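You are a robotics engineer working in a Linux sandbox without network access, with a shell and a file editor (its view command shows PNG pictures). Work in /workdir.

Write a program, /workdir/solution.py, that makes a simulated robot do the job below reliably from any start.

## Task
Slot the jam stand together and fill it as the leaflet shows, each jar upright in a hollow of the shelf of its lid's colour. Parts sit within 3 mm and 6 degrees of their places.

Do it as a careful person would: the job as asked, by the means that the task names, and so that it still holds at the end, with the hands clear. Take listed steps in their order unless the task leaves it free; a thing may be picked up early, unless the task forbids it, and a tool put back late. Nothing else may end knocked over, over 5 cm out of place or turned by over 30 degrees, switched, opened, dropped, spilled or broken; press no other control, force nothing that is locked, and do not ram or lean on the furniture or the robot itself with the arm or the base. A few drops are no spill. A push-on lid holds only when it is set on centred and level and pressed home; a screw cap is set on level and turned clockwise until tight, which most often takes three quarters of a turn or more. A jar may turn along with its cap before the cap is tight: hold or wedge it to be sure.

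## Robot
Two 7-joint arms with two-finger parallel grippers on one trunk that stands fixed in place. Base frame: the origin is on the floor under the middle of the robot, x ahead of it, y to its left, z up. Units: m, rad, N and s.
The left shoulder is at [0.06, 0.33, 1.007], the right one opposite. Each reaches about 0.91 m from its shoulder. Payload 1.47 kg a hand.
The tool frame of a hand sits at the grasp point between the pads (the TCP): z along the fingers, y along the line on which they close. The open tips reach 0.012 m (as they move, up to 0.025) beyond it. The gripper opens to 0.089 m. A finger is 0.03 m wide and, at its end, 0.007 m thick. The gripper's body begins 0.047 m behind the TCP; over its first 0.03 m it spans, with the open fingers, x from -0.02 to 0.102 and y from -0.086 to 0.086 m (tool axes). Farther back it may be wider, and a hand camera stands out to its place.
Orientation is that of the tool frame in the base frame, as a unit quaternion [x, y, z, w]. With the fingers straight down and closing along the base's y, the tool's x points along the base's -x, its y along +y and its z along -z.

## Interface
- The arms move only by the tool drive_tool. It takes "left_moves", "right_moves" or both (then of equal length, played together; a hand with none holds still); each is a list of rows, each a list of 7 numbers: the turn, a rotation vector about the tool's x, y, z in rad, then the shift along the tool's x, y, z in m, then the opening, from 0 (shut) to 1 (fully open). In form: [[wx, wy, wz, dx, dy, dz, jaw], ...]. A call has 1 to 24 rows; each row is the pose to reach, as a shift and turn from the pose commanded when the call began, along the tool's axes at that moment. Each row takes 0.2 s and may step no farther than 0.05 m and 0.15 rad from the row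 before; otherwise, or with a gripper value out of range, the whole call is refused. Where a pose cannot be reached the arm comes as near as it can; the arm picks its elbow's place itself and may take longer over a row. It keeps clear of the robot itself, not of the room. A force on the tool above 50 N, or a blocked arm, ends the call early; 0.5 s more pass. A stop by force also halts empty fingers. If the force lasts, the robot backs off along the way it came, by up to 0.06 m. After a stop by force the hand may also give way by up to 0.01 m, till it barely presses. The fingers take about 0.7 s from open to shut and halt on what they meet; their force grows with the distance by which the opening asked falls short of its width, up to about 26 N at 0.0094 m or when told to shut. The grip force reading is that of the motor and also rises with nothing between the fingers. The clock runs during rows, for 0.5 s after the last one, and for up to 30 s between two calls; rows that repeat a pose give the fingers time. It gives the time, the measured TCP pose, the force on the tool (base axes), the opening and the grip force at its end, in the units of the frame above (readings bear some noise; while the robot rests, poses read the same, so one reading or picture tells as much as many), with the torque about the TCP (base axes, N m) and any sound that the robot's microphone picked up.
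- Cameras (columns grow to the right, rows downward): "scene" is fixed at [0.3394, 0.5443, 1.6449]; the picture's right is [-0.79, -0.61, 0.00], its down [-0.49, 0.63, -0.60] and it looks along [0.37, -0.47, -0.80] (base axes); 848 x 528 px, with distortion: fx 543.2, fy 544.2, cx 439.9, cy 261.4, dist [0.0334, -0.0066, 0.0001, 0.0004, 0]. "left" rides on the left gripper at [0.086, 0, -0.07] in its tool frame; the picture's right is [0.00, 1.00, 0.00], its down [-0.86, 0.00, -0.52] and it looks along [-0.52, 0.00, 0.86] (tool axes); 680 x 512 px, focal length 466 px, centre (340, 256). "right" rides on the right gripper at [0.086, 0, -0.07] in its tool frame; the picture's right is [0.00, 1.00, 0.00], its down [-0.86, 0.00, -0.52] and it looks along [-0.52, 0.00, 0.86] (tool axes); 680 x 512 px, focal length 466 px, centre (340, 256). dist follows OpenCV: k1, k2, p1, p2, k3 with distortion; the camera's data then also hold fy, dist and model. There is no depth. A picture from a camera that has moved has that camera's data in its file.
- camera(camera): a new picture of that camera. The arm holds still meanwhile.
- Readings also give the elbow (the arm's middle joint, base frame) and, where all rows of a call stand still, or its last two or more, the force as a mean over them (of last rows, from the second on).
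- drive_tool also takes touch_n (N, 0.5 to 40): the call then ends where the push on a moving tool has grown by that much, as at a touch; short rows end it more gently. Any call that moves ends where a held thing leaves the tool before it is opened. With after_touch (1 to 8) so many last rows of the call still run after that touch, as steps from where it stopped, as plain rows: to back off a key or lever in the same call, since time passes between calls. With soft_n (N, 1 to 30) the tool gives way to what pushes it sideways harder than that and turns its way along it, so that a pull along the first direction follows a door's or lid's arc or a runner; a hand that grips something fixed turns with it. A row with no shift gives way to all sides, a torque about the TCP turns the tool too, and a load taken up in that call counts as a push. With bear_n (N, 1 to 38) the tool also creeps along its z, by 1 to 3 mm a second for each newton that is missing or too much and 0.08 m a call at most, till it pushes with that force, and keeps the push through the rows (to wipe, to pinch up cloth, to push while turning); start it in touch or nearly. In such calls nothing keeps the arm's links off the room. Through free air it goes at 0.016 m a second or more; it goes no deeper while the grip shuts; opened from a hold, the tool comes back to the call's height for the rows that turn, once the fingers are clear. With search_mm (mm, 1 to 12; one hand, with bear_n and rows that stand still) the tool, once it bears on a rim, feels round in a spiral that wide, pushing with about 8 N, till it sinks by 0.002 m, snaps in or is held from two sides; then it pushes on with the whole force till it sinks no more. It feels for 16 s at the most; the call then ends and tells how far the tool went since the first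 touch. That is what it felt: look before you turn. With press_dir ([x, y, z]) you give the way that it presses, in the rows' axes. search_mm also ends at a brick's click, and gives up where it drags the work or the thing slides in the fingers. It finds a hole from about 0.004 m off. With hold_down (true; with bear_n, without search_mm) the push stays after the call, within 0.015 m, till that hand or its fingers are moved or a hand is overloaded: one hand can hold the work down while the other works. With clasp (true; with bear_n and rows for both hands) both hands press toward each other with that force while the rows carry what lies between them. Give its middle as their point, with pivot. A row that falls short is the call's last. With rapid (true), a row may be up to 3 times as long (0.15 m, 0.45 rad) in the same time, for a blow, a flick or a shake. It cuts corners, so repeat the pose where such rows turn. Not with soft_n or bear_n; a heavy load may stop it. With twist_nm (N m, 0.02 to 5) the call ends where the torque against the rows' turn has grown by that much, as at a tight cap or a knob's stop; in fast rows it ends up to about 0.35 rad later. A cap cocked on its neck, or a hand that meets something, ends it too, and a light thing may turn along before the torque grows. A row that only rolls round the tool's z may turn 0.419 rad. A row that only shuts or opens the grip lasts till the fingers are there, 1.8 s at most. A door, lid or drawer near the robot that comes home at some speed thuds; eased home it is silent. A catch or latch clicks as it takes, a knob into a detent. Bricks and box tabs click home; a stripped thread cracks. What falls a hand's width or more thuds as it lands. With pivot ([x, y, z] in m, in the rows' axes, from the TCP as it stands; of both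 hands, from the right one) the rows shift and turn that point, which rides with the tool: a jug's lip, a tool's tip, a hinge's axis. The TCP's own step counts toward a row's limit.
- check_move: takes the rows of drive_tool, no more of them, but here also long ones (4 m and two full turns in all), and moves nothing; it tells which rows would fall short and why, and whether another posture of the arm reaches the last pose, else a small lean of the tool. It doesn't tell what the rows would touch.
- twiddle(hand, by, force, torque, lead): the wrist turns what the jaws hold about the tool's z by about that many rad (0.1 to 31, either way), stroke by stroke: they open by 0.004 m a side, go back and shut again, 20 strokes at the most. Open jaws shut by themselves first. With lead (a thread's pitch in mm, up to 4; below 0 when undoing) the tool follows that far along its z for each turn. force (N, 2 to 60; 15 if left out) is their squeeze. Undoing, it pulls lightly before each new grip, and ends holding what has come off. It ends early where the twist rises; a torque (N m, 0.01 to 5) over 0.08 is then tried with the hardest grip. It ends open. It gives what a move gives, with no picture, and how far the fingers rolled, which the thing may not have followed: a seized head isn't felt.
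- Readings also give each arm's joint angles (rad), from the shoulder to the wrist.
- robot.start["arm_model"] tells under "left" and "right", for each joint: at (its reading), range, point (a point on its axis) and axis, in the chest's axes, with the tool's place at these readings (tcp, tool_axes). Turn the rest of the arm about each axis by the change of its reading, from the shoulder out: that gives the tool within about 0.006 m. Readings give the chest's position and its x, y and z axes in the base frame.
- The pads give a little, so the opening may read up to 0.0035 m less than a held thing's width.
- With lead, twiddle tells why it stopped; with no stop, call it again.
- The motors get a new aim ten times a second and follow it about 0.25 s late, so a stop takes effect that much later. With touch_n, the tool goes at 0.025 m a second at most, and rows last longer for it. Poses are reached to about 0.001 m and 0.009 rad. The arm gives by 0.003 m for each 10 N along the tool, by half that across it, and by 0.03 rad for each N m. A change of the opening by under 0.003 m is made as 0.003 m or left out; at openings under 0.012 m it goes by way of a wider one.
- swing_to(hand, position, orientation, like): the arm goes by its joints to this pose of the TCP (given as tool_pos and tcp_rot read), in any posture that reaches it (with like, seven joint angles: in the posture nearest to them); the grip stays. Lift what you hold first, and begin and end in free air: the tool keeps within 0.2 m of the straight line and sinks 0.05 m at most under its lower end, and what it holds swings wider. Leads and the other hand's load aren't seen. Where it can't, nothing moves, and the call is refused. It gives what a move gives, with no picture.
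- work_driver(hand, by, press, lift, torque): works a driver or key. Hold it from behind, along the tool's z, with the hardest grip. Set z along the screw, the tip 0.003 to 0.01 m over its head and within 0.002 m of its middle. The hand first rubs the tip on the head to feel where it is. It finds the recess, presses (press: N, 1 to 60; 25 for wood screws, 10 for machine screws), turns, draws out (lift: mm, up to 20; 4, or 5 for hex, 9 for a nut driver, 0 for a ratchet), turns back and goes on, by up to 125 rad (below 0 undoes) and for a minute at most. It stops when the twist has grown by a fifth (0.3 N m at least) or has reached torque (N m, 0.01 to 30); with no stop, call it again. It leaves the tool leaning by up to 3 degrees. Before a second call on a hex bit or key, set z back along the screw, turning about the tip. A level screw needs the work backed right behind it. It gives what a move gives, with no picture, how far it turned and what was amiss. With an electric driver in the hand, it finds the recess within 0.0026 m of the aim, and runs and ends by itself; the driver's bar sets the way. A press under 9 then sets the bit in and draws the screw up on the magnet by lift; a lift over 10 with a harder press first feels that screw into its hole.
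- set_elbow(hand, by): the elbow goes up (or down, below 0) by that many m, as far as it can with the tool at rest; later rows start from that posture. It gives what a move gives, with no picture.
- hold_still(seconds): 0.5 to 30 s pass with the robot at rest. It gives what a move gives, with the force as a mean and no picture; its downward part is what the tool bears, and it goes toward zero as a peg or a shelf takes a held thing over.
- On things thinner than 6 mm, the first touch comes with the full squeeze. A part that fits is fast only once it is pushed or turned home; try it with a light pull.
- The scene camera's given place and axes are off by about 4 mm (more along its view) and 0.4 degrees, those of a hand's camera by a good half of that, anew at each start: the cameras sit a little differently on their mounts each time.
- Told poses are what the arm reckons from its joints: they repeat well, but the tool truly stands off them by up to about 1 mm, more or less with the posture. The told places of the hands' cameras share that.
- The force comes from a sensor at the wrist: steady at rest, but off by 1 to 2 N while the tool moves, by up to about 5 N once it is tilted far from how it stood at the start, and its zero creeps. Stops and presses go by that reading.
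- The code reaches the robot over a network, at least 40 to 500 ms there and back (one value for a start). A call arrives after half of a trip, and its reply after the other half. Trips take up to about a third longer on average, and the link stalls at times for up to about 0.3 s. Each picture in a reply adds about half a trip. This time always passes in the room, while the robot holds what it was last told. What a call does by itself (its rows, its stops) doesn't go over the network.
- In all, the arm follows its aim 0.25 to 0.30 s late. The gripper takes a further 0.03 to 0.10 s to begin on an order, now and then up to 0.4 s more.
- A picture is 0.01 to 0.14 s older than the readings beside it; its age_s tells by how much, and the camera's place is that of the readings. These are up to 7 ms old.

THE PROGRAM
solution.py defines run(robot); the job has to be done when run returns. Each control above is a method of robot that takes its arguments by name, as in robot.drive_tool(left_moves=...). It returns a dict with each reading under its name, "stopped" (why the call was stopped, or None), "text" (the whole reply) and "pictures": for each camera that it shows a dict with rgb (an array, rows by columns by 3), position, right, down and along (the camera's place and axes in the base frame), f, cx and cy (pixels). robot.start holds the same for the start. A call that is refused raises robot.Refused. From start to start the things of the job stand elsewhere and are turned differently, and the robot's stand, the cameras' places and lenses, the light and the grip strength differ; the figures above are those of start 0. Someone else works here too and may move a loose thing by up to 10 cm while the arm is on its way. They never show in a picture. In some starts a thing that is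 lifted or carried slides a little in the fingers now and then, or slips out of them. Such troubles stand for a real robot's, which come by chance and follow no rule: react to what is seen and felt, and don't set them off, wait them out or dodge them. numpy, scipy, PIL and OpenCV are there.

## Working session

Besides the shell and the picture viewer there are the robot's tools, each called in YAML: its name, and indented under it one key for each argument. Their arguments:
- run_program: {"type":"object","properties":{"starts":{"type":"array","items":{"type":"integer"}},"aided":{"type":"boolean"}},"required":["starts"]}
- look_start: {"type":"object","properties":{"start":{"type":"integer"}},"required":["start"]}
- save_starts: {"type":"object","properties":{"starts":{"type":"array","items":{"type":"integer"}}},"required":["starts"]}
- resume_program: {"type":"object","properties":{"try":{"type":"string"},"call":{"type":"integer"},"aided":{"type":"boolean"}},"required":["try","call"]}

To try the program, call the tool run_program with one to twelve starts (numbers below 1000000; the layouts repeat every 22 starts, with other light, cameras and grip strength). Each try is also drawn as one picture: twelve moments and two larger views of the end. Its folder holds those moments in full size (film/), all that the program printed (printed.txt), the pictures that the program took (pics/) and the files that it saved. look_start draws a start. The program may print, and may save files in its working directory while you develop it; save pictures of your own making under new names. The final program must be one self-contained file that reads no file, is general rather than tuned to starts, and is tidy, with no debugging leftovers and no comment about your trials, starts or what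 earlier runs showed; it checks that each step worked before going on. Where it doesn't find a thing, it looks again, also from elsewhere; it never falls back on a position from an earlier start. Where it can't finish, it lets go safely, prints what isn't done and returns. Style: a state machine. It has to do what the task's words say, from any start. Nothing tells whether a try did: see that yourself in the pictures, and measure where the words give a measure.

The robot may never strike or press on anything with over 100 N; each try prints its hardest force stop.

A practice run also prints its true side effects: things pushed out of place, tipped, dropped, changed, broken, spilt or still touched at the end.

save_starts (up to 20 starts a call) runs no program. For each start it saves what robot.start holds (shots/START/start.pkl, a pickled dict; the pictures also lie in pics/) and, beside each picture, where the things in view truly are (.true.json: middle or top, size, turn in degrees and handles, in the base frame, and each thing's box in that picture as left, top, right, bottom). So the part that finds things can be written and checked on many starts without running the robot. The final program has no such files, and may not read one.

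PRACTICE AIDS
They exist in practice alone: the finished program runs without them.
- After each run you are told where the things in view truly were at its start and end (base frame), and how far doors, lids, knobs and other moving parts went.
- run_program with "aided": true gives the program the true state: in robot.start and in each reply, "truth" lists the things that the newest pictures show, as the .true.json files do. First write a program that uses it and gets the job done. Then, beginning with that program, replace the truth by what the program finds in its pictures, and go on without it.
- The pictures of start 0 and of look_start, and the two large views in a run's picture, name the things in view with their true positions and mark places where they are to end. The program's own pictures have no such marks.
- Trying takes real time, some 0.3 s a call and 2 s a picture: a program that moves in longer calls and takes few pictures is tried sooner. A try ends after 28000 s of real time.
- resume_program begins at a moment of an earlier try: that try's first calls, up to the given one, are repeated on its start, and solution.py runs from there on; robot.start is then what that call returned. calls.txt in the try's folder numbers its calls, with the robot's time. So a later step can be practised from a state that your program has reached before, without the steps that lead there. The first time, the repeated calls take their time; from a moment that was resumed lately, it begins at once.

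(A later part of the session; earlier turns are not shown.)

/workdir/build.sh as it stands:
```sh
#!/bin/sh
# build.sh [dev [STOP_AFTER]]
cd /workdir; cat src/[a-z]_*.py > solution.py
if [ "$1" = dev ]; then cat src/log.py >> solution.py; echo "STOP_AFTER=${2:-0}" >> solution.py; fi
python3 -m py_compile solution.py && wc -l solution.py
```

```bash
cd /workdir && cat src/e_arm.py src/f_world.py
```

```text
# ---------------------------------------------------------------- one arm

class Setback(Exception):
    """A step has not worked out."""


def require(condition, trouble):
    if not condition:
        raise Setback(trouble)


class Arm:
    """Drives one arm and keeps its readings; `aim` is the pose last commanded, `grip` the width of its load."""

    def __init__(self, robot, hand):
        self.robot, self.hand = robot, hand
        self.kinematics = Kinematics(robot.start["arm_model"][hand], np.array(robot.start["chest position"]))
        side = np.sign(self.kinematics.shoulder[1])
        self.rest = pose((0.33, 0.58 * side, 1.15), hand_down(0.7 * side))
        self.mount, self.calibrated = np.eye(4), False
        self.note(robot.start)
        self.aim, self.opening, self.grip = self.pose, FULL_OPENING, None
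        self.first_view = View(robot.start["pictures"][hand])
        self.camera_place = inverse(self.pose) @ self.first_view.told

    def note(self, reply):
        place, quaternion, self.width, self.joints = (
            reply[f"{self.hand}_{name}"] for name in ("tool_pos", "tcp_rot", "gripper_width", "joint angles"))
        self.pose = pose(place, Rotation.from_quat(quaternion).as_matrix())

    def holding(self):
        return self.grip is not None and abs(self.width - self.grip) < 4 * MM

    def drive(self, waypoints, pace=0.04, **touch):
        """Move through the poses, or only up to a touch where one is asked for."""
        path = []
        for A, B in zip([self.aim, *waypoints], waypoints):
            distance, angle = gap(A, B)
            count = int(max(distance / pace, angle / 0.14)) + 1
            path += [blend(A, B, (k + 1) / count) for k in range(count)]
        for first in range(0, len(path), 24):
            leg = path[first:first + 24]
            rows = [[*twist_of(inverse(self.aim) @ T).tolist(), self.opening / FULL_OPENING] for T in leg]
            reply = self.robot.drive_tool(**{f"{self.hand}_moves": rows}, **touch)
            self.note(reply)
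            passed = (blend(A, B, k / 50) for A, B in zip([self.aim, *leg], leg) for k in range(51))
            self.aim = min(passed, key=self.distance) if reply["stopped"] else leg[-1]
            if self.distance(self.aim) > 8 * MM:
                self.aim = self.pose
                require(reply["stopped"], "the arm fell short")
            require(self.grip is None or self.holding(), "the part left the fingers")
            if reply["stopped"]:
                require(touch, "the move was stopped")
                return

    def distance(self, T):
        return np.dot(gap(T, self.pose), (1, 0.1))

    def shift(self, vector, **options):
        self.drive([moved(self.aim, vector)], **options)

    def rise(self, height):
        """Go up by that much, or as far as the arm can."""
        steps = np.linspace(0, height, 2 + int(height / 0.03))[1:] if height > 0 else []
        with contextlib.suppress(Setback):
            self.drive([self.kinematics.within_reach(moved(self.aim, step * UP)) for step in steps])

    def set_opening(self, opening):
        self.opening, self.grip = opening, None
        self.drive([self.aim, self.aim])

    def swing(self, T, joints):
        """Go by the joints to a pose that is given in absolute terms; False if the robot refuses."""
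        try:
            self.note(self.robot.swing_to(hand=self.hand, position=T[:3, 3].tolist(), like=list(map(float, joints)),
                                          orientation=Rotation.from_matrix(T[:3, :3]).as_quat().tolist()))
        except self.robot.Refused:
            return False
        self.aim = T if self.distance(T) < 8 * MM else self.pose
        return True

    def settle(self):
        """Command the aim anew, so that no error of relative moves remains."""
        self.swing(self.aim, self.joints)

    def twisted(self):
        posture = self.kinematics.best(self.aim)
        return posture is None or abs(posture[1] - self.joints).max() > 1.6

    def outlook(self, tool, picture=None):
        """The camera's view from a tool pose; without a picture it only tells what would show."""
        view = copy.copy(self.first_view) if picture is None else View(picture)
        if picture is None:
            view.told = tool @ self.camera_place
        view.mount, view.screens = self.mount, gripper_boxes(self.width, camera=False).grown(2 * MM).at(tool)
        return view

    def look(self):
        return self.outlook(self.pose, self.robot.camera(camera=self.hand)["pictures"][self.hand])


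# ---------------------------------------------------------------- what is known of the table

TABLE_Z = 0.75
TABLE = Boxes.of([(100, 1500, -1200, 1200, 700, TABLE_Z / MM)])
WORK_AREA = np.array([(0.22, -0.8), (1.0, 0.65)])
KINDS = {FOOT: "foot", SIDE: "side", SHELF: "shelf", JAR: "jar"}
KIT = [(FOOT, None), *((SHELF, colour) for colour in STEP_Y), *2 * [(SIDE, None)],
       *3 * [(JAR, colour) for colour in STEP_Y]]
REST_HEIGHT = {FOOT: 20 * MM, SIDE: 18 * MM, SHELF: 23 * MM, JAR: 47 * MM}
SURE = {FOOT: 0.72, SIDE: 0.68, SHELF: 0.68, JAR: 0.58}
DEPTH = {SIDE: TAB * MM, SHELF: (TAB + CROWN) * MM, JAR: HOLLOW_DEPTH * MM}
FACES = {FOOT: [], SIDE: [(0, 90, 0), (0, -90, 0), (0, 0, 0)], SHELF: [(0, 0, 0), (180, 0, 0), (90, 0, 0)],
         JAR: [(0, 0, 0)]}
LOOSE_DOUBT = {FOOT: spread(0.05, 0.2, 1.5, 0.3), SIDE: spread(0.7, 0.3, 0.7, 0.7),
               SHELF: spread(0.5, 0.5, 1.5, 1), JAR: spread(0.5, 0.1, 1.5, 1)}
HUES = {"red": 4, "orange": 43, "purple": 255}


@dataclass(eq=False)
class Part:
    shape: Shape
    colour: str
    pose: np.ndarray
    held: bool = False

    def __str__(self):
        return " ".join(filter(None, (self.colour, KINDS[self.shape])))


@dataclass(eq=False)
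class Seat:
    """A place in the stand, in the foot's frame."""
    shape: Shape
    colour: str
    place: np.ndarray
    part: Part = None


def leaflet_seats():
    """The stand's places in the order of the leaflet."""
    seats = [Seat(SIDE, None, level(x * MM, 0, 0)) for x in (-SLOT_X, SLOT_X)]
    tops = {colour: level(0, y * MM, (STEP_Z[colour] + SHELF_THICKNESS) * MM) for colour, y in STEP_Y.items()}
    seats += [Seat(SHELF, colour, top) for colour, top in tops.items()]
    seats += [Seat(JAR, colour, top @ level(x * MM, 0, (JAR_HEIGHT - HOLLOW_DEPTH) * MM))
              for colour, top in tops.items() for x in HOLLOW_X]
    return seats


def tint(views, T, points):
    """Median colour of points of a top face, or None where they are hidden."""
    points = apply(T, np.c_[points, np.zeros(len(points))] * MM)
    pixels = [view.project(points[view.shows(points)]).round().astype(int) for view in views]
    colours = np.concatenate([view.rgb[at[:, 1], at[:, 0]] for view, at in zip(views, pixels)])
    return np.median(colours, axis=0) if len(colours) > 5 else None


def colour_of(views, shape, T):
    """The colour of a shelf or of a jar's lid round its white label, or None if it has none of the kit's."""
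    if shape not in (SHELF, JAR):
        return None
    ring = polygon(0, 0, 16.8, 40) if shape is JAR else np.vstack([polygon(x, 0, 24, 16) for x in HOLLOW_X])
    rgb, label = tint(views, T, ring), tint(views, T, polygon(0, 0, 12.5, 40))
    if rgb is None or shape is JAR and (label is None or label.min() < 1.15 * rgb.min()):
        return None
    hue, saturation, _ = cv2.cvtColor(np.float32([[rgb]]), cv2.COLOR_RGB2HSV)[0, 0]
    colour = min(HUES, key=lambda name: abs(wrap((hue - HUES[name]) * DEG)))
    return colour if saturation > 0.15 and abs(wrap((hue - HUES[colour]) * DEG)) < 40 * DEG else None


def resting(shape, T=np.eye(4)):
    """T, set level at the height at which the shape is laid out."""
    return level(*T[:2, 3], TABLE_Z + REST_HEIGHT[shape], yaw_of(T))


def fallen(shape, tilt):
    """Attitudes of a shape that has come down on one of its faces, on top of anything, tilted any way."""
    for face, way in itertools.product(FACES[shape], polygon(0, 0, tilt, 8 if tilt else 1)):
        axes = turn((*way, 0)) @ turn(np.array(face) * DEG)
        boxes = shape.boxes.at(pose(axes=axes))
        lowest = (boxes.centre[:, 2] - (abs(boxes.axes[:, 2]) * boxes.half).sum(1)).min()
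        for height in np.arange(0, 0.06, 0.018) if tilt else np.arange(0, 0.135, 0.011):
            yield pose((TABLE_Z + height - lowest) * UP, axes)


def nearest_way(shape, T, like):
    """T, turned to that one of the shape's equal ways round which is nearest to `like`."""
    step = 2 * np.pi / SYMMETRY[shape] if shape is not JAR else 1e-6
    return T @ level(0, 0, 0, step * np.round(yaw_of(inverse(T) @ like) / step))


def around(place, reach):
    return np.array([place[:2] - reach, place[:2] + reach])


class World:
    """The parts found so far, the stand's seats, and the berths in which the parts were laid out."""

    def __init__(self):
        self.parts, self.berths = [], []
        self.seats = leaflet_seats()

    @property
    def foot(self):
        return next((part for part in self.parts if part.shape is FOOT), None)

    def stand(self):
        return [self.foot] + [seat.part for seat in self.seats if seat.part]

    def missing(self):
        return Counter(KIT) - Counter((part.shape, part.colour) for part in self.parts)

    def lacks(self, shape):
        return any(wanted is shape for wanted, _ in self.missing())

    def forget(self, part):
        self.parts = [other for other in self.parts if other is not part]
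        self.fill_seats()

    # -- what is in the way

    def solids(self, *but):
        return Boxes.join([TABLE] + [part.shape.boxes.at(part.pose) for part in self.parts if part not in but])

    def outward(self):
        """Level axes along the foot's edges, with x leading away from the robot."""
        return turn(wrap(4 * yaw_of(self.foot.pose)) / 4 * UP) if self.foot else np.eye(3)

    def backdrop(self):
        """The room beyond the foot that is left to the leaning leaflet."""
        if not self.foot:
            return NOTHING
        beyond = pose((*self.foot.pose[:2, 3], TABLE_Z), self.outward()) @ pose((0.13, 0, 0), turn((0, 35 * DEG, 0)))
        return Boxes.of([(0, 250, -350, 350, 0, 330)]).at(beyond)

    def model(self, first, *others):
        """The shape that parts make together, in the frame of the first, and all that may hide it."""
        if others:
            placed = [(part.shape, inverse(first.pose) @ part.pose) for part in (first, *others)]
            return (Shape(Edges.join(shape.edges.at(T) for shape, T in placed),
                          Boxes.join(shape.boxes.at(T) for shape, T in placed)), self.solids(first, *others))
        in_slots = first.shape is SIDE and not first.held and first.pose[2, 2] > 0.98
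        slots = Boxes.of([(-20, 20, -85, 85, -18, -0.5)] if in_slots else [])
        return first.shape, Boxes.join([self.solids(first), slots.at(first.pose)])

    # -- finding and measuring

    def discover(self, maps, shape, attitudes, doubt):
        """Add the missing parts of a shape that the pictures show in one of the attitudes, or in a seat."""
        if not self.lacks(shape):
            return
        guesses = search(maps, shape, attitudes, np.arange(0, 1 if shape is JAR else 360, 3) * DEG, 24)
        guesses += [self.goal(seat) for seat in self.seats if seat.shape is shape and self.is_ready(seat)]
        fits = [fit(maps.views, shape, T, doubt, self.model(Part(shape, None, T))[1], (6, 4, 3, 2)) for T in guesses]
        for seen in sorted(fits, key=lambda seen: -seen.evidence):
            colour = colour_of(maps.views, shape, seen.pose)
            free = shape.boxes.at(seen.pose).clearance(self.solids()) > -6 * MM
            if seen.evidence > SURE[shape] and free and (shape, colour) in self.missing():
                self.parts.append(Part(shape, colour, seen.pose))

    def discover_resting(self, views, area, shapes=KINDS, doubt=spread(0.3, 2, 4, 0.5)):
        for shape in shapes:
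            self.discover(EdgeMaps(views, area, 2 * MM, 0.16, NOTHING), shape, [resting(shape)], doubt)

    def discover_fallen(self, views, area):
        for shape in (SHELF, SIDE, JAR):
            maps = EdgeMaps(views, area, (2 if shape is JAR else 4) * MM, 0.05 if shape is JAR else 0.16, NOTHING)
            for tilt in np.array([0, 10, 20, 32, 45]) * DEG:
                self.discover(maps, shape, fallen(shape, tilt), spread(5, 3, 4, 8))

    def firmness(self, view, parts):
        shape, cover = self.model(*parts)
        return firmness(view, shape, parts[0].pose, cover)

    def measure(self, views, part, doubt, **options):
        """Refine a part's pose where the pictures show it there; returns the fit."""
        shape, cover = self.model(part)
        seen = refit(views, shape, part.pose, doubt, cover, **options)
        if seen.support > SURE[part.shape]:
            part.pose = seen.pose
        return seen

    def sees(self, view, part, doubt, **options):
        return self.measure([view], part, doubt, **options).support > SURE[part.shape]

    def locate_stand(self, views):
        """Refine the pose of all that is built so far, or find where it has been moved to; False if unseen."""
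        shape, cover = self.model(*self.stand())
        doubt = spread(0.05, 1, 3, 0.4)
        seen = refit(views, shape, resting(FOOT, self.foot.pose), doubt, cover)
        if seen.count and seen.evidence < 0.6:
            maps = EdgeMaps(views, around(self.foot.pose[:3, 3], 0.14), 2 * MM, 0.16, cover)
            places = search(maps, shape, [resting(FOOT)], yaw_of(self.foot.pose) + np.arange(-60, 61, 2) * DEG, 6)
            fits = [fit(views, shape, T, doubt, cover) for T in places]
            seen = max([seen] + [f for f in fits if f.evidence > 0.7 and f.count > 100], key=lambda f: f.evidence)
        if seen.evidence < 0.6:
            return False
        change = seen.pose @ inverse(self.foot.pose)
        for part in self.stand():
            part.pose = change @ part.pose
        return True

    def align(self, view, parts):
        """Take the arm's small errors out of a view's camera pose, by the parts that it shows."""
        shape, cover = self.model(*parts)
        T = parts[0].pose
        seen = fit([view], shape, T, adjoint(pose(view.eye - T[:3, 3])) @ spread(0.1, 0.1, 0.4, 0.3), cover, (3, 2, 2))
        view.told = T @ inverse(seen.pose) @ view.told

    def review(self, views):
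        """Measure each part that the pictures should show, and forget those that are no longer there."""
        if self.foot and sum(self.firmness(view, self.stand()) for view in views) > 60:
            self.locate_stand(views)
        shown = [part for part in self.parts if sum(self.firmness(view, [part]) for view in views) > 30]
        for part in shown:
            self.measure(views, part, LOOSE_DOUBT[part.shape], starts=6)
        for view in views if shown else []:
            self.align(view, shown)
        loaded = [self.foot] + [bearer.part for seat in self.seats if seat.part for bearer in self.bearers(seat)]
        for part in shown:
            seen = self.measure(views, part, LOOSE_DOUBT[part.shape], starts=3, reaches=(3, 2, 2))
            if seen.support < 0.5 and seen.count > 150 and part not in loaded:
                self.forget(part)

    # -- the stand

    def bearers(self, seat):
        """The seats whose parts carry this one's."""
        below = {SIDE: None, SHELF: (SIDE, None), JAR: (SHELF, seat.colour)}[seat.shape]
        return [other for other in self.seats if (other.shape, other.colour) == below]

    def goal(self, seat):
        """Where a seat's part has to go in, as the parts that carry it stand."""
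        bearers = self.bearers(seat)
        if seat.shape is SIDE:
            return self.foot.pose @ seat.place
        if seat.shape is JAR:
            shelf = nearest_way(SHELF, bearers[0].part.pose, self.foot.pose)
            return shelf @ inverse(bearers[0].place) @ seat.place
        a, b = (apply(side.part.pose, seat.place[:3, 3]) for side in bearers)
        return level(*(a + b) / 2, np.arctan2(*(b - a)[1::-1]))

    def is_ready(self, seat):
        return self.foot and all(bearer.part for bearer in self.bearers(seat))

    def sits_in(self, part, seat):
        """Whether all of a part has entered a seat, if not yet gone home; the stand may sway."""
        if (part.shape, part.colour) != (seat.shape, seat.colour) or not self.is_ready(seat):
            return False
        place = self.goal(seat) if seat.shape is JAR else self.foot.pose @ seat.place
        points = part.shape.edges.point
        off = abs(apply(inverse(nearest_way(part.shape, place, part.pose)) @ part.pose, points) - points).max(0)
        return (off < (14 * MM, 6 * MM, DEPTH[part.shape] - 2 * MM)).all()

    def fill_seats(self):
        for seat in self.seats:
            seat.part = next((part for part in self.parts if self.sits_in(part, seat)), None)

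    def faults(self):
        """(distance, seat, push) for each push that the sides, or the shelves on them, need to stand true."""
        filled = [seat for seat in self.seats if seat.part and seat.shape is not JAR]
        for seat in filter(lambda seat: seat.shape is filled[-1].shape, filled):
            true = inverse(seat.part.pose) @ nearest_way(seat.shape, self.foot.pose @ seat.place, seat.part.pose)
            for push in PUSHES[seat.shape]:
                distance = (apply(true, push.spot) - push.spot) @ push.way
                if distance > 1.5 * MM:
                    yield distance, seat, push
```

```bash
cd /workdir && cat src/g_job.py
```

```text
# ---------------------------------------------------------------- choosing the next transfer

@dataclass
class Transfer:
    """One part's way from where it lies to a seat or, without one, to a place to be taken anew from."""
    cost: float
    part: Part
    seat: Seat
    arm: Arm
    grasp: Grasp
    start: np.ndarray
    end: np.ndarray
    in_hand: np.ndarray = None
    setbacks: int = 0


class Planner:
    def __init__(self, world, arms):
        self.world, self.arms = world, arms
        self.penalties = Counter()

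    def holds(self, part, T):
        """(effort, way round) for each arm and grasp that can hold the part where it lies at T."""
        obstacles = self.world.solids(part)
        ways = {(arm, grasp): easiest(arm.kinematics, part.shape, T, grasp, obstacles)
                for arm in self.arms for grasp in GRASPS[part.shape]}
        return {key: way for key, way in ways.items() if way[0] < np.inf}

    def link(self, part, seat, picks, places):
        """The easiest transfer by a hold that is common to both ends, or None."""
        transfers = [Transfer(key[1].cost + self.penalties[key] + effort + places[key][0],
                              part, seat, *key, start, places[key][1])
                     for key, (effort, start) in picks.items() if key in places]
        return cheapest(transfers)

    def stopovers(self, part):
        """Free places to set a part down on, so that it can be taken another way."""
        berths = [berth.pose @ level(0, 0, 0, yaw) for berth in self.world.berths if berth.shape is part.shape
                  for yaw in ((0, np.pi) if part.shape is SIDE else (0,))]
        return [T for T in berths if part.shape.boxes.at(T).clearance(self.world.solids(part)) > 2 * MM]

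    def relay(self, part, picks, places):
        """The first leg of the easiest transfer by way of a stopover, or None."""
        legs = []
        for T in self.stopovers(part):
            holds = self.holds(part, T)
            first, second = self.link(part, None, picks, holds), self.link(part, None, holds, places)
            if first and second:
                first.cost += second.cost + 0.5
                legs.append(first)
        return cheapest(legs)

    def next_transfer(self):
        """A transfer for the leaflet's next step: its hardest seat first, and a fallen part before the others."""
        world = self.world
        empty = [seat for seat in world.seats if seat.part is None]
        step = empty[0].shape, empty[0].colour
        parts = [part for part in world.parts if (part.shape, part.colour) == step and part not in world.stand()]
        strays = [part for part in parts if np.dot(gap(part.pose, resting(part.shape, part.pose)), (1, 0.1)) > 8 * MM]
        picks = {part: self.holds(part, part.pose) for part in strays or parts}
        options = []
        for seat in filter(lambda seat: (seat.shape, seat.colour) == step, empty):
            places = self.holds(strays[0] if strays else Part(*step, None), world.goal(seat))
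            best = cheapest(self.link(part, seat, picks[part], places) for part in picks)
            if not best or best.cost > 2:
                best = cheapest([best, *(self.relay(part, picks[part], places) for part in picks)])
            options.append(best)
        return max(filter(None, options), key=lambda transfer: transfer.cost, default=None)


def cheapest(transfers):
    return min(filter(None, transfers), key=lambda transfer: transfer.cost, default=None)


# ---------------------------------------------------------------- the job

class State(Enum):
    SURVEY = auto()
    SEEK = auto()
    PLAN = auto()
    APPROACH = auto()
    GRASP = auto()
    CARRY = auto()
    SEAT = auto()
    RELEASE = auto()
    CHECK = auto()
    INSPECT = auto()
    PRESS = auto()
    RECOVER = auto()
    FINISH = auto()
    END = auto()


STATIONS = [("right", [(0.50, -0.42), (0.70, -0.15)]), ("left", [(0.50, 0.30), (0.72, 0.15)]),
            ("left", [(0.66, 0.42), (0.40, 0.10)]), ("right", [(0.40, -0.20), (0.62, -0.55)])]
VANTAGES = sorted(itertools.product(*2 * [np.arange(-5, 6) * 0.04], (0, 0.04, 0.08)),
                  key=lambda offset: np.linalg.norm(offset) + offset[2])
SIDE_VIEWS = np.array([(-0.03, -0.18, 0.31), (-0.17, 0, 0.31), (-0.03, 0.18, 0.31)])
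SWING_HEIGHT = 1.1
TIPS_CLEAR = {SIDE: 0.06, SHELF: 0.022, JAR: 0.042}
HELD_DOUBT = {SIDE: spread(0.1, 0.1, 0.3, 0.2), SHELF: spread(0.6, 0.6, 0.7, 0.7), JAR: spread(0.25, 0.25, 0.5, 0.4)}
SLIDING = np.diag([0.3 * DEG, 6 * DEG, 0.3 * DEG, 4 * MM, 0.3 * MM, 4 * MM])
PROBES = np.vstack([[0, 0], [0, 0], polygon(0, 0, 1.0, 4), polygon(0, 0, 1.8, 6)]) * MM
MOST_SETBACKS = 10
MOST_PUSHES = 3


class Job:
    """The state machine: each state is a method that returns the next one, or raises a Setback."""

    def __init__(self, robot):
        self.arms = {hand: Arm(robot, hand) for hand in ("left", "right")}
        self.arm = self.arms["right"]
        self.world = World()
        self.planner = Planner(self.world, self.arms.values())
        self.transfer = None
        self.places = []
        self.inspected = False
        self.setbacks, self.pushed = Counter(), Counter()

    def run(self):
        state = State.SURVEY
        while state is not State.END:
            try:
                state = getattr(self, state.name.lower())()
            except Setback as trouble:
                print(f"{state.name}: {trouble}")
                state = State.RECOVER if self.may_try_again() else State.FINISH

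    def may_try_again(self):
        progress = len(self.world.stand())
        self.setbacks[progress] += 1
        return self.setbacks[progress] < MOST_SETBACKS

    # -- moving about and looking

    def body(self, arm):
        """The hand with its load, in the tool's frame, and all that they must keep clear of."""
        load = [part for part in self.world.parts if part.held and arm is self.transfer.arm]
        boxes = [part.shape.boxes.at(self.transfer.in_hand) for part in load]
        return Boxes.join([gripper_boxes(max(arm.opening, arm.width)), *boxes]), self.world.solids(*load)

    def travel(self, arm, goal):
        """Take a hand and its load to a pose, once the other arm is out of the way."""
        for other in self.arms.values():
            if other is not arm and goal is not arm.rest and other.distance(other.rest) > 0.03:
                self.travel(other, other.rest)
        self.arm = arm
        posture = arm.kinematics.best(goal)
        high = max(arm.aim[2, 3], goal[2, 3]) > SWING_HEIGHT + 0.02
        if posture and arm.grip is None and (high or arm.twisted() and arm.distance(goal) > 0.12):
            arm.rise(SWING_HEIGHT - arm.aim[2, 3])
            if arm.pose[2, 3] > SWING_HEIGHT - 0.04:
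                arm.swing(arm.kinematics.within_reach(moved(goal, max(SWING_HEIGHT - goal[2, 3], 0) * UP)), posture[1])
        arm.drive(route(arm.kinematics, arm.aim, goal, *self.body(arm)))

    def look_down(self, arm, target, offsets, headings=(0.0,)):
        views = []
        for offset, heading in itertools.product(offsets, headings):
            tool = viewpoint(arm.kinematics, np.array(target), offset, heading, self.world.backdrop())
            if tool is not None:
                arm.opening = FULL_OPENING
                self.travel(arm, tool)
                views.append(arm.look())
        return views

    def look_round(self, target):
        """Close pictures of a place from three sides, by the nearer arm."""
        arm = min(self.arms.values(), key=lambda arm: np.linalg.norm(target - arm.kinematics.shoulder))
        return self.look_down(arm, target, SIDE_VIEWS @ self.world.outward().T)

    def look_at(self, arm, near, *groups):
        """A picture from the pose nearest to `near` from which each group of parts can be measured in all directions."""
        body, obstacles = self.body(arm)
        obstacles = Boxes.join([obstacles, self.world.backdrop()])
        near = arm.kinematics.within_reach(near)
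        best, firmest = near, 0
        for tool in (moved(near, offset) for offset in VANTAGES):
            if arm.kinematics.best(tool) and body.at(tool).clearance(obstacles) > 0.015:
                self.follow(tool)
                firm = min(self.world.firmness(arm.outlook(tool), group) for group in groups)
                if firm > firmest + 3:
                    best, firmest = tool, firm
                if firmest > 20:
                    break
        self.travel(arm, best)
        arm.settle()
        self.follow(arm.pose)
        return arm.look()

    def follow(self, tool):
        if self.transfer and self.transfer.part.held:
            self.transfer.part.pose = tool @ self.transfer.in_hand

    def calibrate_camera(self, arm, views):
        """Correct a camera's mount by its pictures of the flat parts."""
        marks = [part for part in self.world.parts if part.shape in (FOOT, SHELF)]
        for part in marks:
            part.pose = resting(part.shape, part.pose)
        for _ in range(2):
            fits = [(view, part, refit([view], part.shape, part.pose, spread(1, 5, 10, 10), self.world.solids(part)))
                    for view in views for part in marks]
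            sightings = [(view, part, seen) for view, part, seen in fits if seen.support > 0.76 and seen.count > 120]
            if len({view for view, _, _ in sightings}) < 3:
                return
            arm.mount, arm.calibrated = calibrate(sightings), True
            for view, part, seen in sightings:
                part.pose = resting(part.shape, view.told @ arm.mount @ inverse(view.camera) @ seen.pose)
            for view in views:
                view.mount = arm.mount

    def start_seeking(self, first=None):
        """List the places to search: where a part was lost or its like lie, then farther and farther off."""
        world = self.world
        known = [part.pose[:2, 3] for part in sorted(world.parts, key=lambda part: not world.lacks(part.shape))]
        first = known[0] if first is None else first
        self.places = []
        for place in [first, *sorted(known, key=lambda xy: np.linalg.norm(xy - first)), *polygon(*first, 0.25, 6)]:
            place = np.append(np.clip(place, *WORK_AREA + [[0.1], [-0.1]]), TABLE_Z + 0.03)
            if all(np.linalg.norm(place - other) > 0.14 for other in self.places):
                self.places.append(place)
        return State.SEEK

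    # -- finding the parts

    def survey(self):
        """Look over the table with each hand's camera, calibrate it, and find the parts."""
        world = self.world
        for hand, places in STATIONS:
            arm = self.arms[hand]
            if arm.calibrated:
                continue
            views = [view for place in places for view in self.look_down(arm, (*place, TABLE_Z), [0.53 * UP])]
            for view in views:
                world.discover_resting([view], WORK_AREA, (FOOT, SHELF), spread(0.3, 2, 4, 5))
            marks = [part.pose[:3, 3] for part in world.parts if part.shape in (FOOT, SHELF)]
            if marks:
                nearest = min(marks, key=lambda mark: np.linalg.norm(mark - arm.kinematics.shoulder))
                views += self.look_down(arm, nearest, [0.33 * UP], (-1.3, 0.0, 1.3))
                self.calibrate_camera(arm, views)
            if arm.calibrated:
                world.discover_resting(views, WORK_AREA)
        require(all(arm.calibrated for arm in self.arms.values()), "too little is seen to calibrate the cameras")
        return self.start_seeking() if world.missing() else State.PLAN

    def seek(self):
        """Look closely at one place for the parts that are missing, however they lie."""
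        world, place = self.world, self.places.pop(0)
        views = self.look_round(place)
        if views:
            self.take_stock(views, place)
        return State.SEEK if world.missing() and self.places else State.PLAN

    def take_stock(self, views, place):
        """What is lost is sought first, as it may hide others; then whatever else turns out to be gone."""
        world, area = self.world, around(place, 0.2)
        world.discover_resting(views, area)
        world.discover_fallen(views, area)
        lost = world.missing()
        world.review(views)
        if world.missing() != lost:
            world.discover_resting(views, area)
            world.discover_fallen(views, area)
        world.fill_seats()

    def plan(self):
        world = self.world
        self.transfer = None
        if not world.foot:
            return State.FINISH
        world.berths = world.berths or [copy.copy(part) for part in world.parts]
        complete = all(seat.part for seat in world.seats)
        if not self.inspected and (complete or self.faults()):
            return State.INSPECT
        self.transfer = None if complete else self.planner.next_transfer()
        if not self.transfer or not (self.transfer.seat or self.may_try_again()):
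            return State.FINISH
        return State.APPROACH

    # -- taking a part

    def grasp_pose(self, off=0.0):
        move = self.transfer
        move.part.pose = nearest_way(move.part.shape, move.part.pose, move.start)
        tool = move.part.pose @ move.grasp.tool
        return moved(tool, off * way_out(tool))

    def approach(self):
        """Measure the part from above it, and once more with the fingers just over it."""
        arm, part = self.transfer.arm, self.transfer.part
        arm.opening = self.transfer.grasp.opening
        view = self.look_at(arm, self.grasp_pose(0.11), [part])
        require(self.world.sees(view, part, spread(0.1, 1, 3, 0.4)), f"the {part} is not where it was")
        require(colour_of([view], part.shape, part.pose) in (part.colour, None), f"this is no {part}")
        self.travel(arm, arm.kinematics.within_reach(self.grasp_pose(TIPS_CLEAR[part.shape])))
        require(self.world.sees(arm.look(), part, spread(0.05, 0.1, 0.5, 0.2)), f"the {part} is not where it was")
        return State.GRASP

    def grasp(self):
        move = self.transfer
        arm, part, grasp = move.arm, move.part, move.grasp
        tool = self.grasp_pose()
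        advance = (tip_reach(grasp.width) - tip_reach(grasp.opening)) * -tool[2, 2]
        arm.drive([self.grasp_pose(0.02), self.grasp_pose(-advance - 3 * MM) if grasp.in_hollow else tool], touch_n=3)
        require(arm.pose[2, 3] - tool[2, 3] < 2 * MM, f"the fingers met something above the {part}")
        if grasp.in_hollow:
            arm.shift((advance + 0.8 * MM) * UP)
        arm.set_opening(0.0)
        arm.grip = grasp.width
        if not arm.holding():
            arm.set_opening(grasp.opening)
            raise Setback(f"the fingers did not close on the {part}")
        self.world.sees(arm.look(), part, spread(0.05, 0.2, 0.7, 0.2))
        move.start, move.in_hand, part.held = part.pose, inverse(arm.pose) @ part.pose, True
        arm.shift(0.02 * UP, pace=0.005)
        return State.CARRY

    # -- putting it in

    def check_load(self, view):
        """Measure how the part sits in the fingers, where it may have slid."""
        move, world = self.transfer, self.world
        arm, part = move.arm, move.part
        self.follow(arm.pose)
        slid = adjoint(moved(arm.pose, -part.pose[:3, 3])) @ SLIDING
        require(world.sees(view, part, HELD_DOUBT[part.shape])
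                or world.sees(view, part, slid, starts=40, reaches=(14, 8, 5, 3, 2, 2)),
                f"the {part} is not seen in the fingers")
        move.in_hand = inverse(arm.pose) @ part.pose

    def seat_pose(self, off=0.0):
        move = self.transfer
        if move.seat:
            move.end = nearest_way(move.part.shape, self.world.goal(move.seat), move.end)
        return moved(move.end @ inverse(move.in_hand), off * UP)

    def carry(self):
        """Bring the part over its place, and measure both there with the same camera."""
        move, world = self.transfer, self.world
        view = self.look_at(move.arm, self.seat_pose(0.06), world.stand() if move.seat else [move.part])
        self.check_load(view)
        if move.seat:
            require(world.locate_stand([view]), "the stand is not where it was")
            for bearer in world.bearers(move.seat):
                world.sees(view, bearer.part, spread(0.05, 0.1, 0.4, 0.2))
        self.travel(move.arm, self.seat_pose(DEPTH[move.part.shape] + 12 * MM))
        return State.SEAT

    def seat(self):
        """Lower the part lightly till it goes in, feeling round where it meets the rim, then push it home."""
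        move = self.transfer
        arm, depth = move.arm, DEPTH[move.part.shape]
        for probe in PROBES:
            arm.drive([self.seat_pose(depth + 3 * MM)], touch_n=4)
            self.check_load(arm.look())
            home = moved(self.seat_pose(), (*probe, 0))
            arm.drive([moved(home, (depth + 2 * MM) * UP)])
            arm.drive([moved(home, -3 * MM * UP)], pace=3 * MM, touch_n=3)
            if arm.pose[2, 3] - home[2, 3] < depth - 2.5 * MM:
                break
            arm.shift(3 * MM * UP)
        else:
            raise Setback(f"the {move.part} does not go in")
        for force, proud in ((8, 0.8 * MM), (14, 2.5 * MM)):
            if arm.pose[2, 3] - home[2, 3] > proud:
                arm.drive([moved(home, -20 * MM * UP)], pace=3 * MM, touch_n=force)
        return State.RELEASE

    def release(self):
        move = self.transfer
        arm, part = move.arm, move.part
        part.pose, part.held, self.inspected = move.end, False, False
        arm.set_opening(move.grasp.opening)
        arm.shift(0.02 * way_out(arm.aim), pace=0.007)
        arm.rise(0.09)
        return State.CHECK

    def check(self):
        move, world = self.transfer, self.world
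        view = self.look_at(move.arm, move.arm.aim, [move.part], world.stand() if move.seat else [move.part])
        require(not move.seat or world.locate_stand([view]), "the stand is not where it was")
        require(world.sees(view, move.part, spread(0.5, 0.5, 1, 1)), f"the {move.part} is not where it was put")
        world.fill_seats()
        require(not move.seat or move.seat.part, f"the {move.part} does not sit in its place")
        self.planner.penalties.clear()
        return State.INSPECT if move.seat and move.seat.shape is SHELF else State.PLAN

    # -- truing up

    def faults(self):
        return [fault for fault in self.world.faults() if self.pushed[fault[1:]] < MOST_PUSHES]

    def inspect(self):
        """Measure the stand and each part in it from three sides."""
        world = self.world
        middle = apply(world.foot.pose, 0.06 * UP)
        lost = world.missing()
        self.take_stock(self.look_round(middle), middle)
        if world.missing() - lost:
            return self.start_seeking(middle[:2]) if self.may_try_again() else State.FINISH
        self.inspected = True
        return State.PRESS if self.faults() else State.PLAN

    def press(self):
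        """Push the spot that is farthest off toward its place with the shut fingers."""
        world = self.world
        distance, seat, push = max(self.faults(), key=lambda fault: fault[0])
        self.pushed[seat, push] += 1
        ways = [(effort(arm.kinematics, seat.part.pose @ tool, 0.0, world.solids()) + tool[2, 2], arm, tool)
                for arm in self.arms.values() for tool in push.tools]
        cost, arm, tool = min(ways, key=lambda way: way[0])
        if cost == np.inf:
            return State.PRESS if self.faults() else State.PLAN
        arm.opening = 0.0
        view = self.look_at(arm, moved(seat.part.pose @ tool, 0.08 * UP), world.stand())
        require(world.locate_stand([view]), "the stand is not where it was")
        ready, way = seat.part.pose @ tool, seat.part.pose[:3, :3] @ push.way
        self.travel(arm, moved(ready, 0.025 * UP))
        arm.drive([ready], touch_n=3)
        require(arm.pose[2, 3] - ready[2, 3] < 2 * MM, f"the fingers met something above the {seat.part}")
        arm.shift((PUSH_GAP + distance + push.beyond) * way, pace=3 * MM, touch_n=push.force)
        arm.drive([ready], pace=5 * MM)
        arm.rise(0.08)
        return State.INSPECT

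    # -- setbacks and the end

    def withdraw(self):
        """Set down whatever the hand still has, and lift it clear."""
        arm = self.arm
        arm.set_opening(arm.opening)
        if arm.opening == 0 and arm.width > 3 * MM:
            arm.shift((TABLE_Z - arm.aim[2, 3]) * UP, touch_n=3)
            arm.set_opening(min(arm.width + 12 * MM, FULL_OPENING))
        for part in self.world.parts:
            part.held = False
        arm.rise(min(0.08, SWING_HEIGHT - arm.aim[2, 3]))

    def recover(self):
        """With the part still in hand, try once more and then take it back; else go and look for it."""
        move, arm = self.transfer, self.arm
        self.inspected = False
        if move:
            move.setbacks += 1
            self.planner.penalties[move.arm, move.grasp] += 0.4
            self.follow(move.arm.pose)
            if arm.holding() and move.setbacks < 4:
                if move.setbacks > 1:
                    move.seat, move.end = None, move.start
                return State.CARRY
        self.withdraw()
        self.transfer = None
        if move:
            self.world.forget(move.part)
            return self.start_seeking(move.part.pose[:2, 3])
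        if not all(arm.calibrated for arm in self.arms.values()):
            return State.SURVEY
        return State.SEEK if self.places and self.world.missing() else State.PLAN

    def finish(self):
        try:
            self.withdraw()
            for arm in self.arms.values():
                if arm.distance(arm.rest) > 0.03:
                    self.travel(arm, arm.rest)
        except Setback as trouble:
            print(f"Not done: the hands could not be parked, as {trouble}.")
        empty = [str(Part(seat.shape, seat.colour, None)) for seat in self.world.seats if seat.part is None]
        askew = {str(seat.part) for distance, seat, _ in self.world.faults() if distance > 3 * MM}
        if empty:
            print("Not done: still to be put in:", ", ".join(empty))
        if askew:
            print("Not done: more than 3 mm off:", ", ".join(askew))
        if not empty and not askew:
            print("The stand is built and filled.")
        return State.END


def run(robot):
    Job(robot).run()
```

```bash
cd /workdir && cat src/log.py score.py lg.sh tl.py pv.py vt.py tmp/x4.py ed.py; ls runs; du -sh runs; df -h . | tail -1
```

```text
# ======== dev logging
import pickle,sys,time,traceback,resource
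np.set_printoptions(precision=1,suppress=True,linewidth=200)
_L=open('log.txt','w'); _P=[]; _J=[None]; _T=[0]; _S=[]
def L(*a): _print(*a,file=_L); _L.flush()
_print=print
def print(*a): _print(f'#{_J[0].robot.n}',*a); L('!!',*a)
def _v(a,k=1e3): return '['+' '.join(f'{x*k:.1f}' for x in a)+']'
class Spy:
    def __init__(s,r): s.r=r; s.start=r.start; s.Refused=r.Refused; s.n=0; s.last=r.start
    def __getattr__(s,name):
        def call(**k):
            s.n+=1
            try: r=getattr(s.r,name)(**k)
            except s.r.Refused as e: L(f'  #{s.n} REFUSED',name,str(e)[:200]); raise
            _T[0]=r.get('clock',_T[0])
            if name=='camera':
                c=k['camera']; p=dict(r['pictures'][c]); p['rgb']=cv2.imencode('.jpg',np.asarray(p['rgb']),[cv2.IMWRITE_JPEG_QUALITY,92,cv2.IMWRITE_JPEG_SAMPLING_FACTOR,cv2.IMWRITE_JPEG_SAMPLING_FACTOR_444])[1]
                j=_J[0]; a=j.arms.get(c)
                _P.append(dict(n=s.n,cam=c,pic=p,truth=r.get('truth'),mount=a and a.mount,tool=a and a.pose,width=a and a.width,state=getattr(j,'_state',''),
                   parts=[(KINDS[q.shape],q.colour,q.pose.copy(),q.held) for q in j.world.parts],fits=[]))
                L(f'  #{s.n} pic {len(_P)-1} {c}')
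            else:
                s.last=r; x=[l for l in r['text'].split('\n') if 'heard' in l or 'thud' in l]
                if x: L(f'  #{s.n} SOUND',x)
            return r
        return call
def _wrap(cls,name,after):
    f=getattr(cls,name)
    def g(self,*a,**k):
        return after(f,self,*a,**k)
    setattr(cls,name,g)
def _drive(f,self,wp,*a,**k):
    try: return f(self,wp,*a,**k)
    finally:
      if wp:
        e=self.pose[:3,3]-wp[-1][:3,3]; t=_J[0].transfer; h=''; last=self.robot.last
        if t and t.in_hand is not None and getattr(_J[0],'_state','') in('seat','release'): h=' home'+_v(self.pose[:3,3]-(t.end@inverse(t.in_hand))[:3,3])
        L(f'  #{self.robot.n} t{_T[0]:.0f} {self.hand[0]} n{len(wp)} {"T%g"%k["touch_n"] if "touch_n" in k else ""} at{_v(self.pose[:3,3])}{h or " err"+_v(e)} F{_v(last[self.hand+"_force"],1)} w{self.width*1e3:.1f}',(last['stopped'] or '').split(':')[-1][:42],_v(self.joints,1) if len(wp)>8 else '')
_wrap(Arm,'drive',_drive)
def _swing(f,self,T,like):
    p=self.pose; q=np.array(self.joints); r=f(self,T,like); L(f'  #{self.robot.n} t{_T[0]:.0f} {self.hand[0]} swing by{_v(self.pose[:3,3]-p[:3,3])} dq{abs(self.joints-q).max():.1f} off{abs(np.array(like)-self.joints).max():.1f}',self.robot.last['stopped'] or ''); return r
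_wrap(Arm,'swing',_swing)
_refit=refit
def refit(view,shape,guess,*a,**k):
    r=_refit(view,shape,guess,*a,**k)
    if getattr(_J[0],'_state','')!='survey':
        L(f'     fit {KINDS.get(shape,"stand")} n{r.count} s{r.support:.2f} d{_v(twist_of(inverse(guess)@r.pose))}')
        for p in _P[-len(view):]: p['fits'].append((KINDS.get(shape,'foot'),guess,r.pose))
    return r
def _discover(f,self,maps,*a):
    n=len(self.parts); f(self,maps,*a)
    for p in self.parts[n:]:
        if _J[0]._state!='survey': L(f'     found {p} at{_v(p.pose[:3,3])} z{_v(p.pose[:3,2],100)}')
        for q in _P[-len(maps.views):]: q['fits'].append((KINDS[p.shape],p.pose,p.pose))
_wrap(World,'discover',_discover)
def _forget(f,self,p): L('     forget',p,_v(p.pose[:3,3])); f(self,p)
_wrap(World,'forget',_forget)
def _state(name):
    def after(f,self):
        self._state=name; L(f'{name.upper()} #{self.robot.n} t{_T[0]:.0f}'); W=self.world
        if name=='plan': _S.append(dict(n=self.robot.n,parts=[(KINDS[q.shape],q.colour,q.pose.tolist()) for q in W.parts],berths=[(KINDS[q.shape],q.colour,q.pose.tolist()) for q in W.berths],mounts={h:a.mount.tolist() for h,a in self.arms.items()}))
        if name=='press': print('press',[(f'{d*1e3:.1f}',str(s.part),list(p.way)) for d,s,p in self.faults()])
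        if name=='plan' and STOP_AFTER and len(W.stand())>STOP_AFTER and not self.faults(): return State.FINISH
        r=f(self); t=self.transfer
        if name=='survey':
            L('  mounts',[_v(twist_of(a.mount)) for a in self.arms.values()])
            if W.missing(): print('missing',[(KINDS[a],b) for a,b in W.missing().elements()])
        if name=='plan' and t and r is State.APPROACH:
            L(f'  == {t.part} {t.arm.hand} cost {t.cost:.1f} lean {np.degrees(np.arccos(-t.grasp.tool[2,2])):.0f} at{_v(t.grasp.tool[:3,3])} w{t.grasp.width*1e3:.0f} from{_v(t.start[:3,3])} to{_v(t.end[:3,3])}','' if t.seat else 'RELAY')
        if name in('check','inspect'):
            L('  off',' '.join(f'{KINDS[s.shape][:2]}'+_v(apply(inverse(W.foot.pose),apply(s.part.pose,q))-apply(s.place,q)) for s in W.seats for q in[(0,.061,.108) if s.shape is SIDE else (0,0,0)] if s.part and (name=='inspect' or s.part is t.part)))
        return r
    _wrap(Job,name,after)
for _s in State:
    if _s is not State.END: _state(_s.name.lower())
STOP_AFTER=0; RESUME=None
def run(robot):
    spy=Spy(robot); j=_J[0]=Job(spy); j.robot=spy
    try:
        if RESUME:
            SH={v:k for k,v in KINDS.items()}
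            j.world.parts,j.world.berths=([Part(SH[k],c,np.array(T)) for k,c,T in RESUME[key]] for key in('parts','berths')); j.world.fill_seats()
            for h,a in j.arms.items(): a.mount=np.array(RESUME['mounts'][h]); a.calibrated=True; a.settle()
        j.run(); [j.robot.camera(camera=c) for c in ('scene',)]
    except Exception: traceback.print_exc(file=sys.stdout); traceback.print_exc(file=_L)
    print('t',_T[0],'MB',resource.getrusage(0).ru_maxrss//1024); pickle.dump(_P[:260],open('pics.pkl','wb')); pickle.dump(_S,open('plans.pkl','wb')); _L.close()
import sys,glob,pickle,numpy as np
SY={'purple':61,'orange':0,'red':-61}; SZ={'purple':93,'orange':65,'red':37}
for f in sorted(glob.glob(f'runs/{sys.argv[1]}_*/pics.pkl'),key=lambda f:int(f.split('start')[1].split('/')[0].split('_')[0])):
    P=pickle.load(open(f,'rb')); T=[]
    for p in P[::-1][:4]:
        for t in p['truth'] or []:
            if not any(u['name']==t['name'] and np.linalg.norm(np.subtract(u['centre'],t['centre']))<.01 for u in T): T.append(t)
    F=[t for t in T if 'foot' in t['name']]
    if not F: print(f,'no foot'); continue
    F=F[0]; a=np.radians(F['yaw']); R=np.array([[np.cos(a),-np.sin(a),0],[np.sin(a),np.cos(a),0],[0,0,1]]); out=[]
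    for t in T:
        n=t['name']; c=(np.subtract(t['centre'],F['centre'])@R)*1e3-(0,0,10); k=n.split()[0]
        G=[(x,0,46.5) for x in(-96,96)] if 'side' in n else [(0,SY[k],SZ[k]+4)] if 'shelf' in n else [(x,SY[k],SZ[k]+24) for x in(-58,0,58)] if 'jam jar' in n else None
        if G: e=min((c-g for g in G),key=np.linalg.norm); out.append((np.linalg.norm(e),n,e))
    out.sort(key=lambda o:-o[0]); print(f[5:-9],len(out),' | '.join(f'{n} {d:.1f} {np.round(e,1)}' for d,n,e in out[:2]))
#!/bin/sh
# lg.sh 013_7 from to
awk -v a=$2 -v b=$3 '{if(match($0,/#[0-9]+/))n=substr($0,RSTART+1,RLENGTH-1)+0} n>=a&&n<=b' runs/$(echo $1|sed 's/_/_start/')/log.txt | grep -v "swing by.*dq0.0" | sed 's/the force on the tool changed by as much.*/TOUCH/' | cut -c1-170
exec(open('/workdir/vt.py').read())
# timeline of true offsets of seated parts (foot frame) and the error of the estimated foot
for r in sys.argv[1:]:
    P=pics(r.replace('_','_start')); F=None; last={}; line=r
    for i,p in enumerate(P):
        for t in p['truth'] or []:
            if 'foot' in t['name']: F=tpose(t)[1]
        for t in p['truth'] or []:
            n=t['name']; k=n.split()[0]
            if F is None or not('side' in n or 'shelf' in n): continue
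            c=apply(inverse(F),t['centre'])*1e3; g=(np.sign(c[0])*96,0,46.5) if 'side' in n else (0,STEP_Y[k],STEP_Z[k]+4); e=c-g
            key=k[:3]+('+' if g[0]>0 else '-' if g[0]<0 else '')
            if np.linalg.norm(e)<10 and (key not in last or np.linalg.norm(e-last[key])>.5): last[key]=e; line+=f" | #{p['n']}{p['state'][:4]} {key}({e[0]:.1f},{e[1]:.1f},{e[2]:.1f})"
    print(line); line='  foot err:'; prev=None
    for p in P:
        for k,c,T,h in p['parts']:
            if k=='foot':
                e=twist_of(inverse(F)@T)*1e3
                if prev is None or np.linalg.norm(e[3:]-prev)>.9: line+=f" #{p['n']}({e[3]:.1f},{e[4]:.1f},{e[5]:.1f})"; prev=e[3:]
    print(line)
exec(open('/workdir/vt.py').read())
cols=int(sys.argv[1]); sc=float(sys.argv[2]); it=[(a.split(':')[0],int(i)) for a in sys.argv[3:] for i in a.split(':')[1].split(',')]
it=[(r.replace('_','_start') if 'start' not in r else r,i) for r,i in it]
sheet([pdraw(r,i,sc) for r,i in it],cols,'/workdir/tmp/a.png',1,[f"{r}:{i} {pics(r)[i]['state']}" for r,i in it])
import sys,pickle,time
sys.path.insert(0,'/workdir')
import glob
for f in sorted(glob.glob('/workdir/src/[a-z]_*.py')): exec(open(f).read())
from shots import load,sheet
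np.set_printoptions(precision=2,suppress=True,linewidth=170)
LAY=pickle.load(open('/workdir/layouts.pkl','rb'))
N10=(0,1,2,5,8,9,11,14,15,17,18,20)
def tpose(t):
    n=t['name']; c=t['centre']
    if 'foot' in n: return FOOT,level(c[0],c[1],t['foot_top_z'][1],t['yaw']*DEG)
    if 'side' in n: return SIDE,level(c[0],c[1],t['foot_top_z'][0]+0.012,t['yaw']*DEG)
    if 'shelf' in n: return SHELF,level(c[0],c[1],t['foot_top_z'][1],t['yaw']*DEG)
    if 'jam jar' in n: return JAR,level(c[0],c[1],t['foot_top_z'][1],0)
    return None,None
def draw(view,shape,T,im=None,sc=2,others=Boxes.of([]),col=(0,255,0),found=True):
    if im is None: im=cv2.resize(view.rgb.astype(np.uint8),None,fx=sc,fy=sc,interpolation=cv2.INTER_CUBIC)
    e=visible_edges(view,shape,T,others).at(T)
    if not len(e.point): return im
    p=view.project(e.point); f,n,s=seek_edges(view,e,3)
    for a,b,w in zip(p,f,s):
        ok=np.linalg.norm(a-b)<1.2 and w>0.5
        cv2.circle(im,tuple(np.round(((a+0.5)*sc-0.5)*16).astype(int)),16,col if ok or not found else (255,0,0),-1,cv2.LINE_AA,4)
    return im
MOUNT=pose((0.0852,0,-0.0705),np.array([[0,1,0],[-0.8558,0,-0.5173],[-0.5173,0,0.8558]]).T)
def mkview(sh,mount=np.eye(4),w=0.089):
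    v=View(sh[2],mount)
    if 'dist' in sh[2] or sh[0]=='scene': v.hand='scene'; return v
    tool=v.told@inverse(MOUNT)
    v.hand=min(('left','right'),key=lambda h:np.linalg.norm(np.array(sh[1][h+'_tool_pos'])-tool[:3,3]))
    w=sh[1][v.hand+'_gripper_width']; v.tool=pose(sh[1][v.hand+'_tool_pos'],Rotation.from_quat(sh[1][v.hand+'_tcp_rot']).as_matrix())
    b=Boxes.join([pad_boxes(w),hand_boxes(w)]).at(tool)
    b=Boxes(*(np.delete(a,[6,7],0) for a in vars(b).values())); b.half=b.half+0.003; v.screens=b
    return v
class Pt:
    def __init__(s,name,shape,pose): s.name,s.shape,s.pose=name,shape,pose
GROUND=Boxes.of([(0,2e3,-2e3,2e3,700,749)]); RACK=Boxes.of([(0,2e3,-2e3,2e3,700,767.5)])
def parts_of(n): return [Pt(t['name'],*tpose(t)) for k in LAY[n] for t in LAY[n][k] if tpose(t)[0]]
def oth(parts,p): return Boxes.join([RACK if p.shape is SIDE else GROUND]+[q.shape.boxes.at(q.pose) for q in parts if q is not p])
def calibrated(n):
    s=load(f'010_start{n}'); views=[mkview(x) for x in s]; parts=parts_of(n); mounts={}
    for h in ('left','right'):
        vs=[v for v in views if v.hand==h]
        for it in range(2):
            S=[]
            for v in vs:
                for p in parts:
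                    if p.shape in (FOOT,SHELF):
                        f=fit(v,p.shape,p.pose,(.02,.02,.1,.01,.01,.01),oth(parts,p),reaches=(8,5,3,2,2) if it==0 else (4,2,2))
                        if f.support>0.8 and f.count>120: S.append((v,p,f))
            m=calibrate(S)
            for v in vs: v.mount=m
        mounts[h]=m
    return s,views,parts,mounts
def loaded(n):
    M=pickle.load(open('/workdir/tmp/mounts.pkl','rb'))[n]; s=load(f'010_start{n}'); views=[mkview(x) for x in s]
    for v,x in zip(views,s): v.mount=M.get(v.hand,np.eye(4)); v.tag=x[0]
    return views,parts_of(n)
SH={v:k for k,v in KINDS.items()}
_pc={}
def pics(run):
    if run not in _pc: _pc[run]=pickle.load(open(glob.glob(f'/workdir/runs/{run}/pics.pkl')[0],'rb'))
    return _pc[run]
def pview(run,i):
    P=pics(run)[i]; p=dict(P['pic']); p['rgb']=cv2.imdecode(p['rgb'],1)
    v=View(p) if P['cam']=='scene' else View(p,P['mount'],gripper_boxes(P['width'],camera=False).grown(2*MM).at(P['tool']))
    W=World(); W.parts=[Part(SH[k],c,T,h) for k,c,T,h in P['parts']]
    return v,W,P
def pdraw(run,i,sc=1):
    v,W,P=pview(run,i); im=cv2.resize(v.rgb.astype(np.uint8),None,fx=sc,fy=sc,interpolation=cv2.INTER_CUBIC)
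    for k,g,T in P['fits']:
        c=[p for p in W.parts if p.shape is SH[k]]
        if c: im=draw(v,SH[k],T,im,sc,W.model(min(c,key=lambda p:gap(p.pose,g)[0]))[1])
    return im
exec(open('/workdir/vt.py').read())
def offs(W): return ' '.join(f'{KINDS[s.shape][:2]}'+str(np.round((apply(inverse(W.foot.pose),apply(s.part.pose,q))-apply(s.place,q))*1e3,1)) for s in W.seats[:5] for q in[(0,.061,.108) if s.shape is SIDE else (0,0,0)] if s.part)
for run in sys.argv[1:]:
    run=run.replace('_','_start'); P=pics(run); idx=[i for i,p in enumerate(P) if p['state'] in('inspect','seek')][:15]
    for k in range(0,len(idx),3):
        vs=[pview(run,i)[0] for i in idx[k:k+3]]; W=pview(run,idx[k])[1]; W.fill_seats(); t0=time.time()
        fi=[round(W.firmness(v,[W.foot])) for v in vs]
        if min(fi)==0 and W.missing(): continue
        W.discover_fallen(vs,around(W.foot.pose[:3,3],.2)); W.review(vs); W.fill_seats(); print(run,P[idx[k]]['n'],fi,offs(W),f'{time.time()-t0:.0f}s')
        if '10' in run: break
def sub(f,*pairs):
    p=f'/workdir/src/{f}.py'; s=open(p).read()
    for a,b in zip(pairs[::2],pairs[1::2]):
        assert s.count(a)==1,(f,s.count(a),a[:80]); s=s.replace(a,b)
    open(p,'w').write(s)
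def between(f,a,b,new):
    p=f'/workdir/src/{f}.py'; s=open(p).read(); assert s.count(a)==1,(f,a,s.count(a)); i=s.index(a); j=s.index(b,i+len(a)) if b else len(s)
    open(p,'w').write(s[:i]+new+s[j:])
003_start4
005_start4
006_start4
007_start4
008_start3
009_start4
010_start0
010_start1
010_start11
010_start14
010_start15
010_start17
010_start18
010_start2
010_start20
010_start5
010_start8
010_start9
011_start1
011_start4
011_start5
011_start8
012_start0
012_start10
012_start11
012_start12
012_start13
012_start15
012_start18
012_start2
012_start3
012_start6
012_start7
012_start9
013_start0
013_start10
013_start15
013_start7
947M	runs
/dev/vda        252G  2.5G   79G   4% /
```

```bash
cd /workdir && ./build.sh dev
```

```text
1782 solution.py
```

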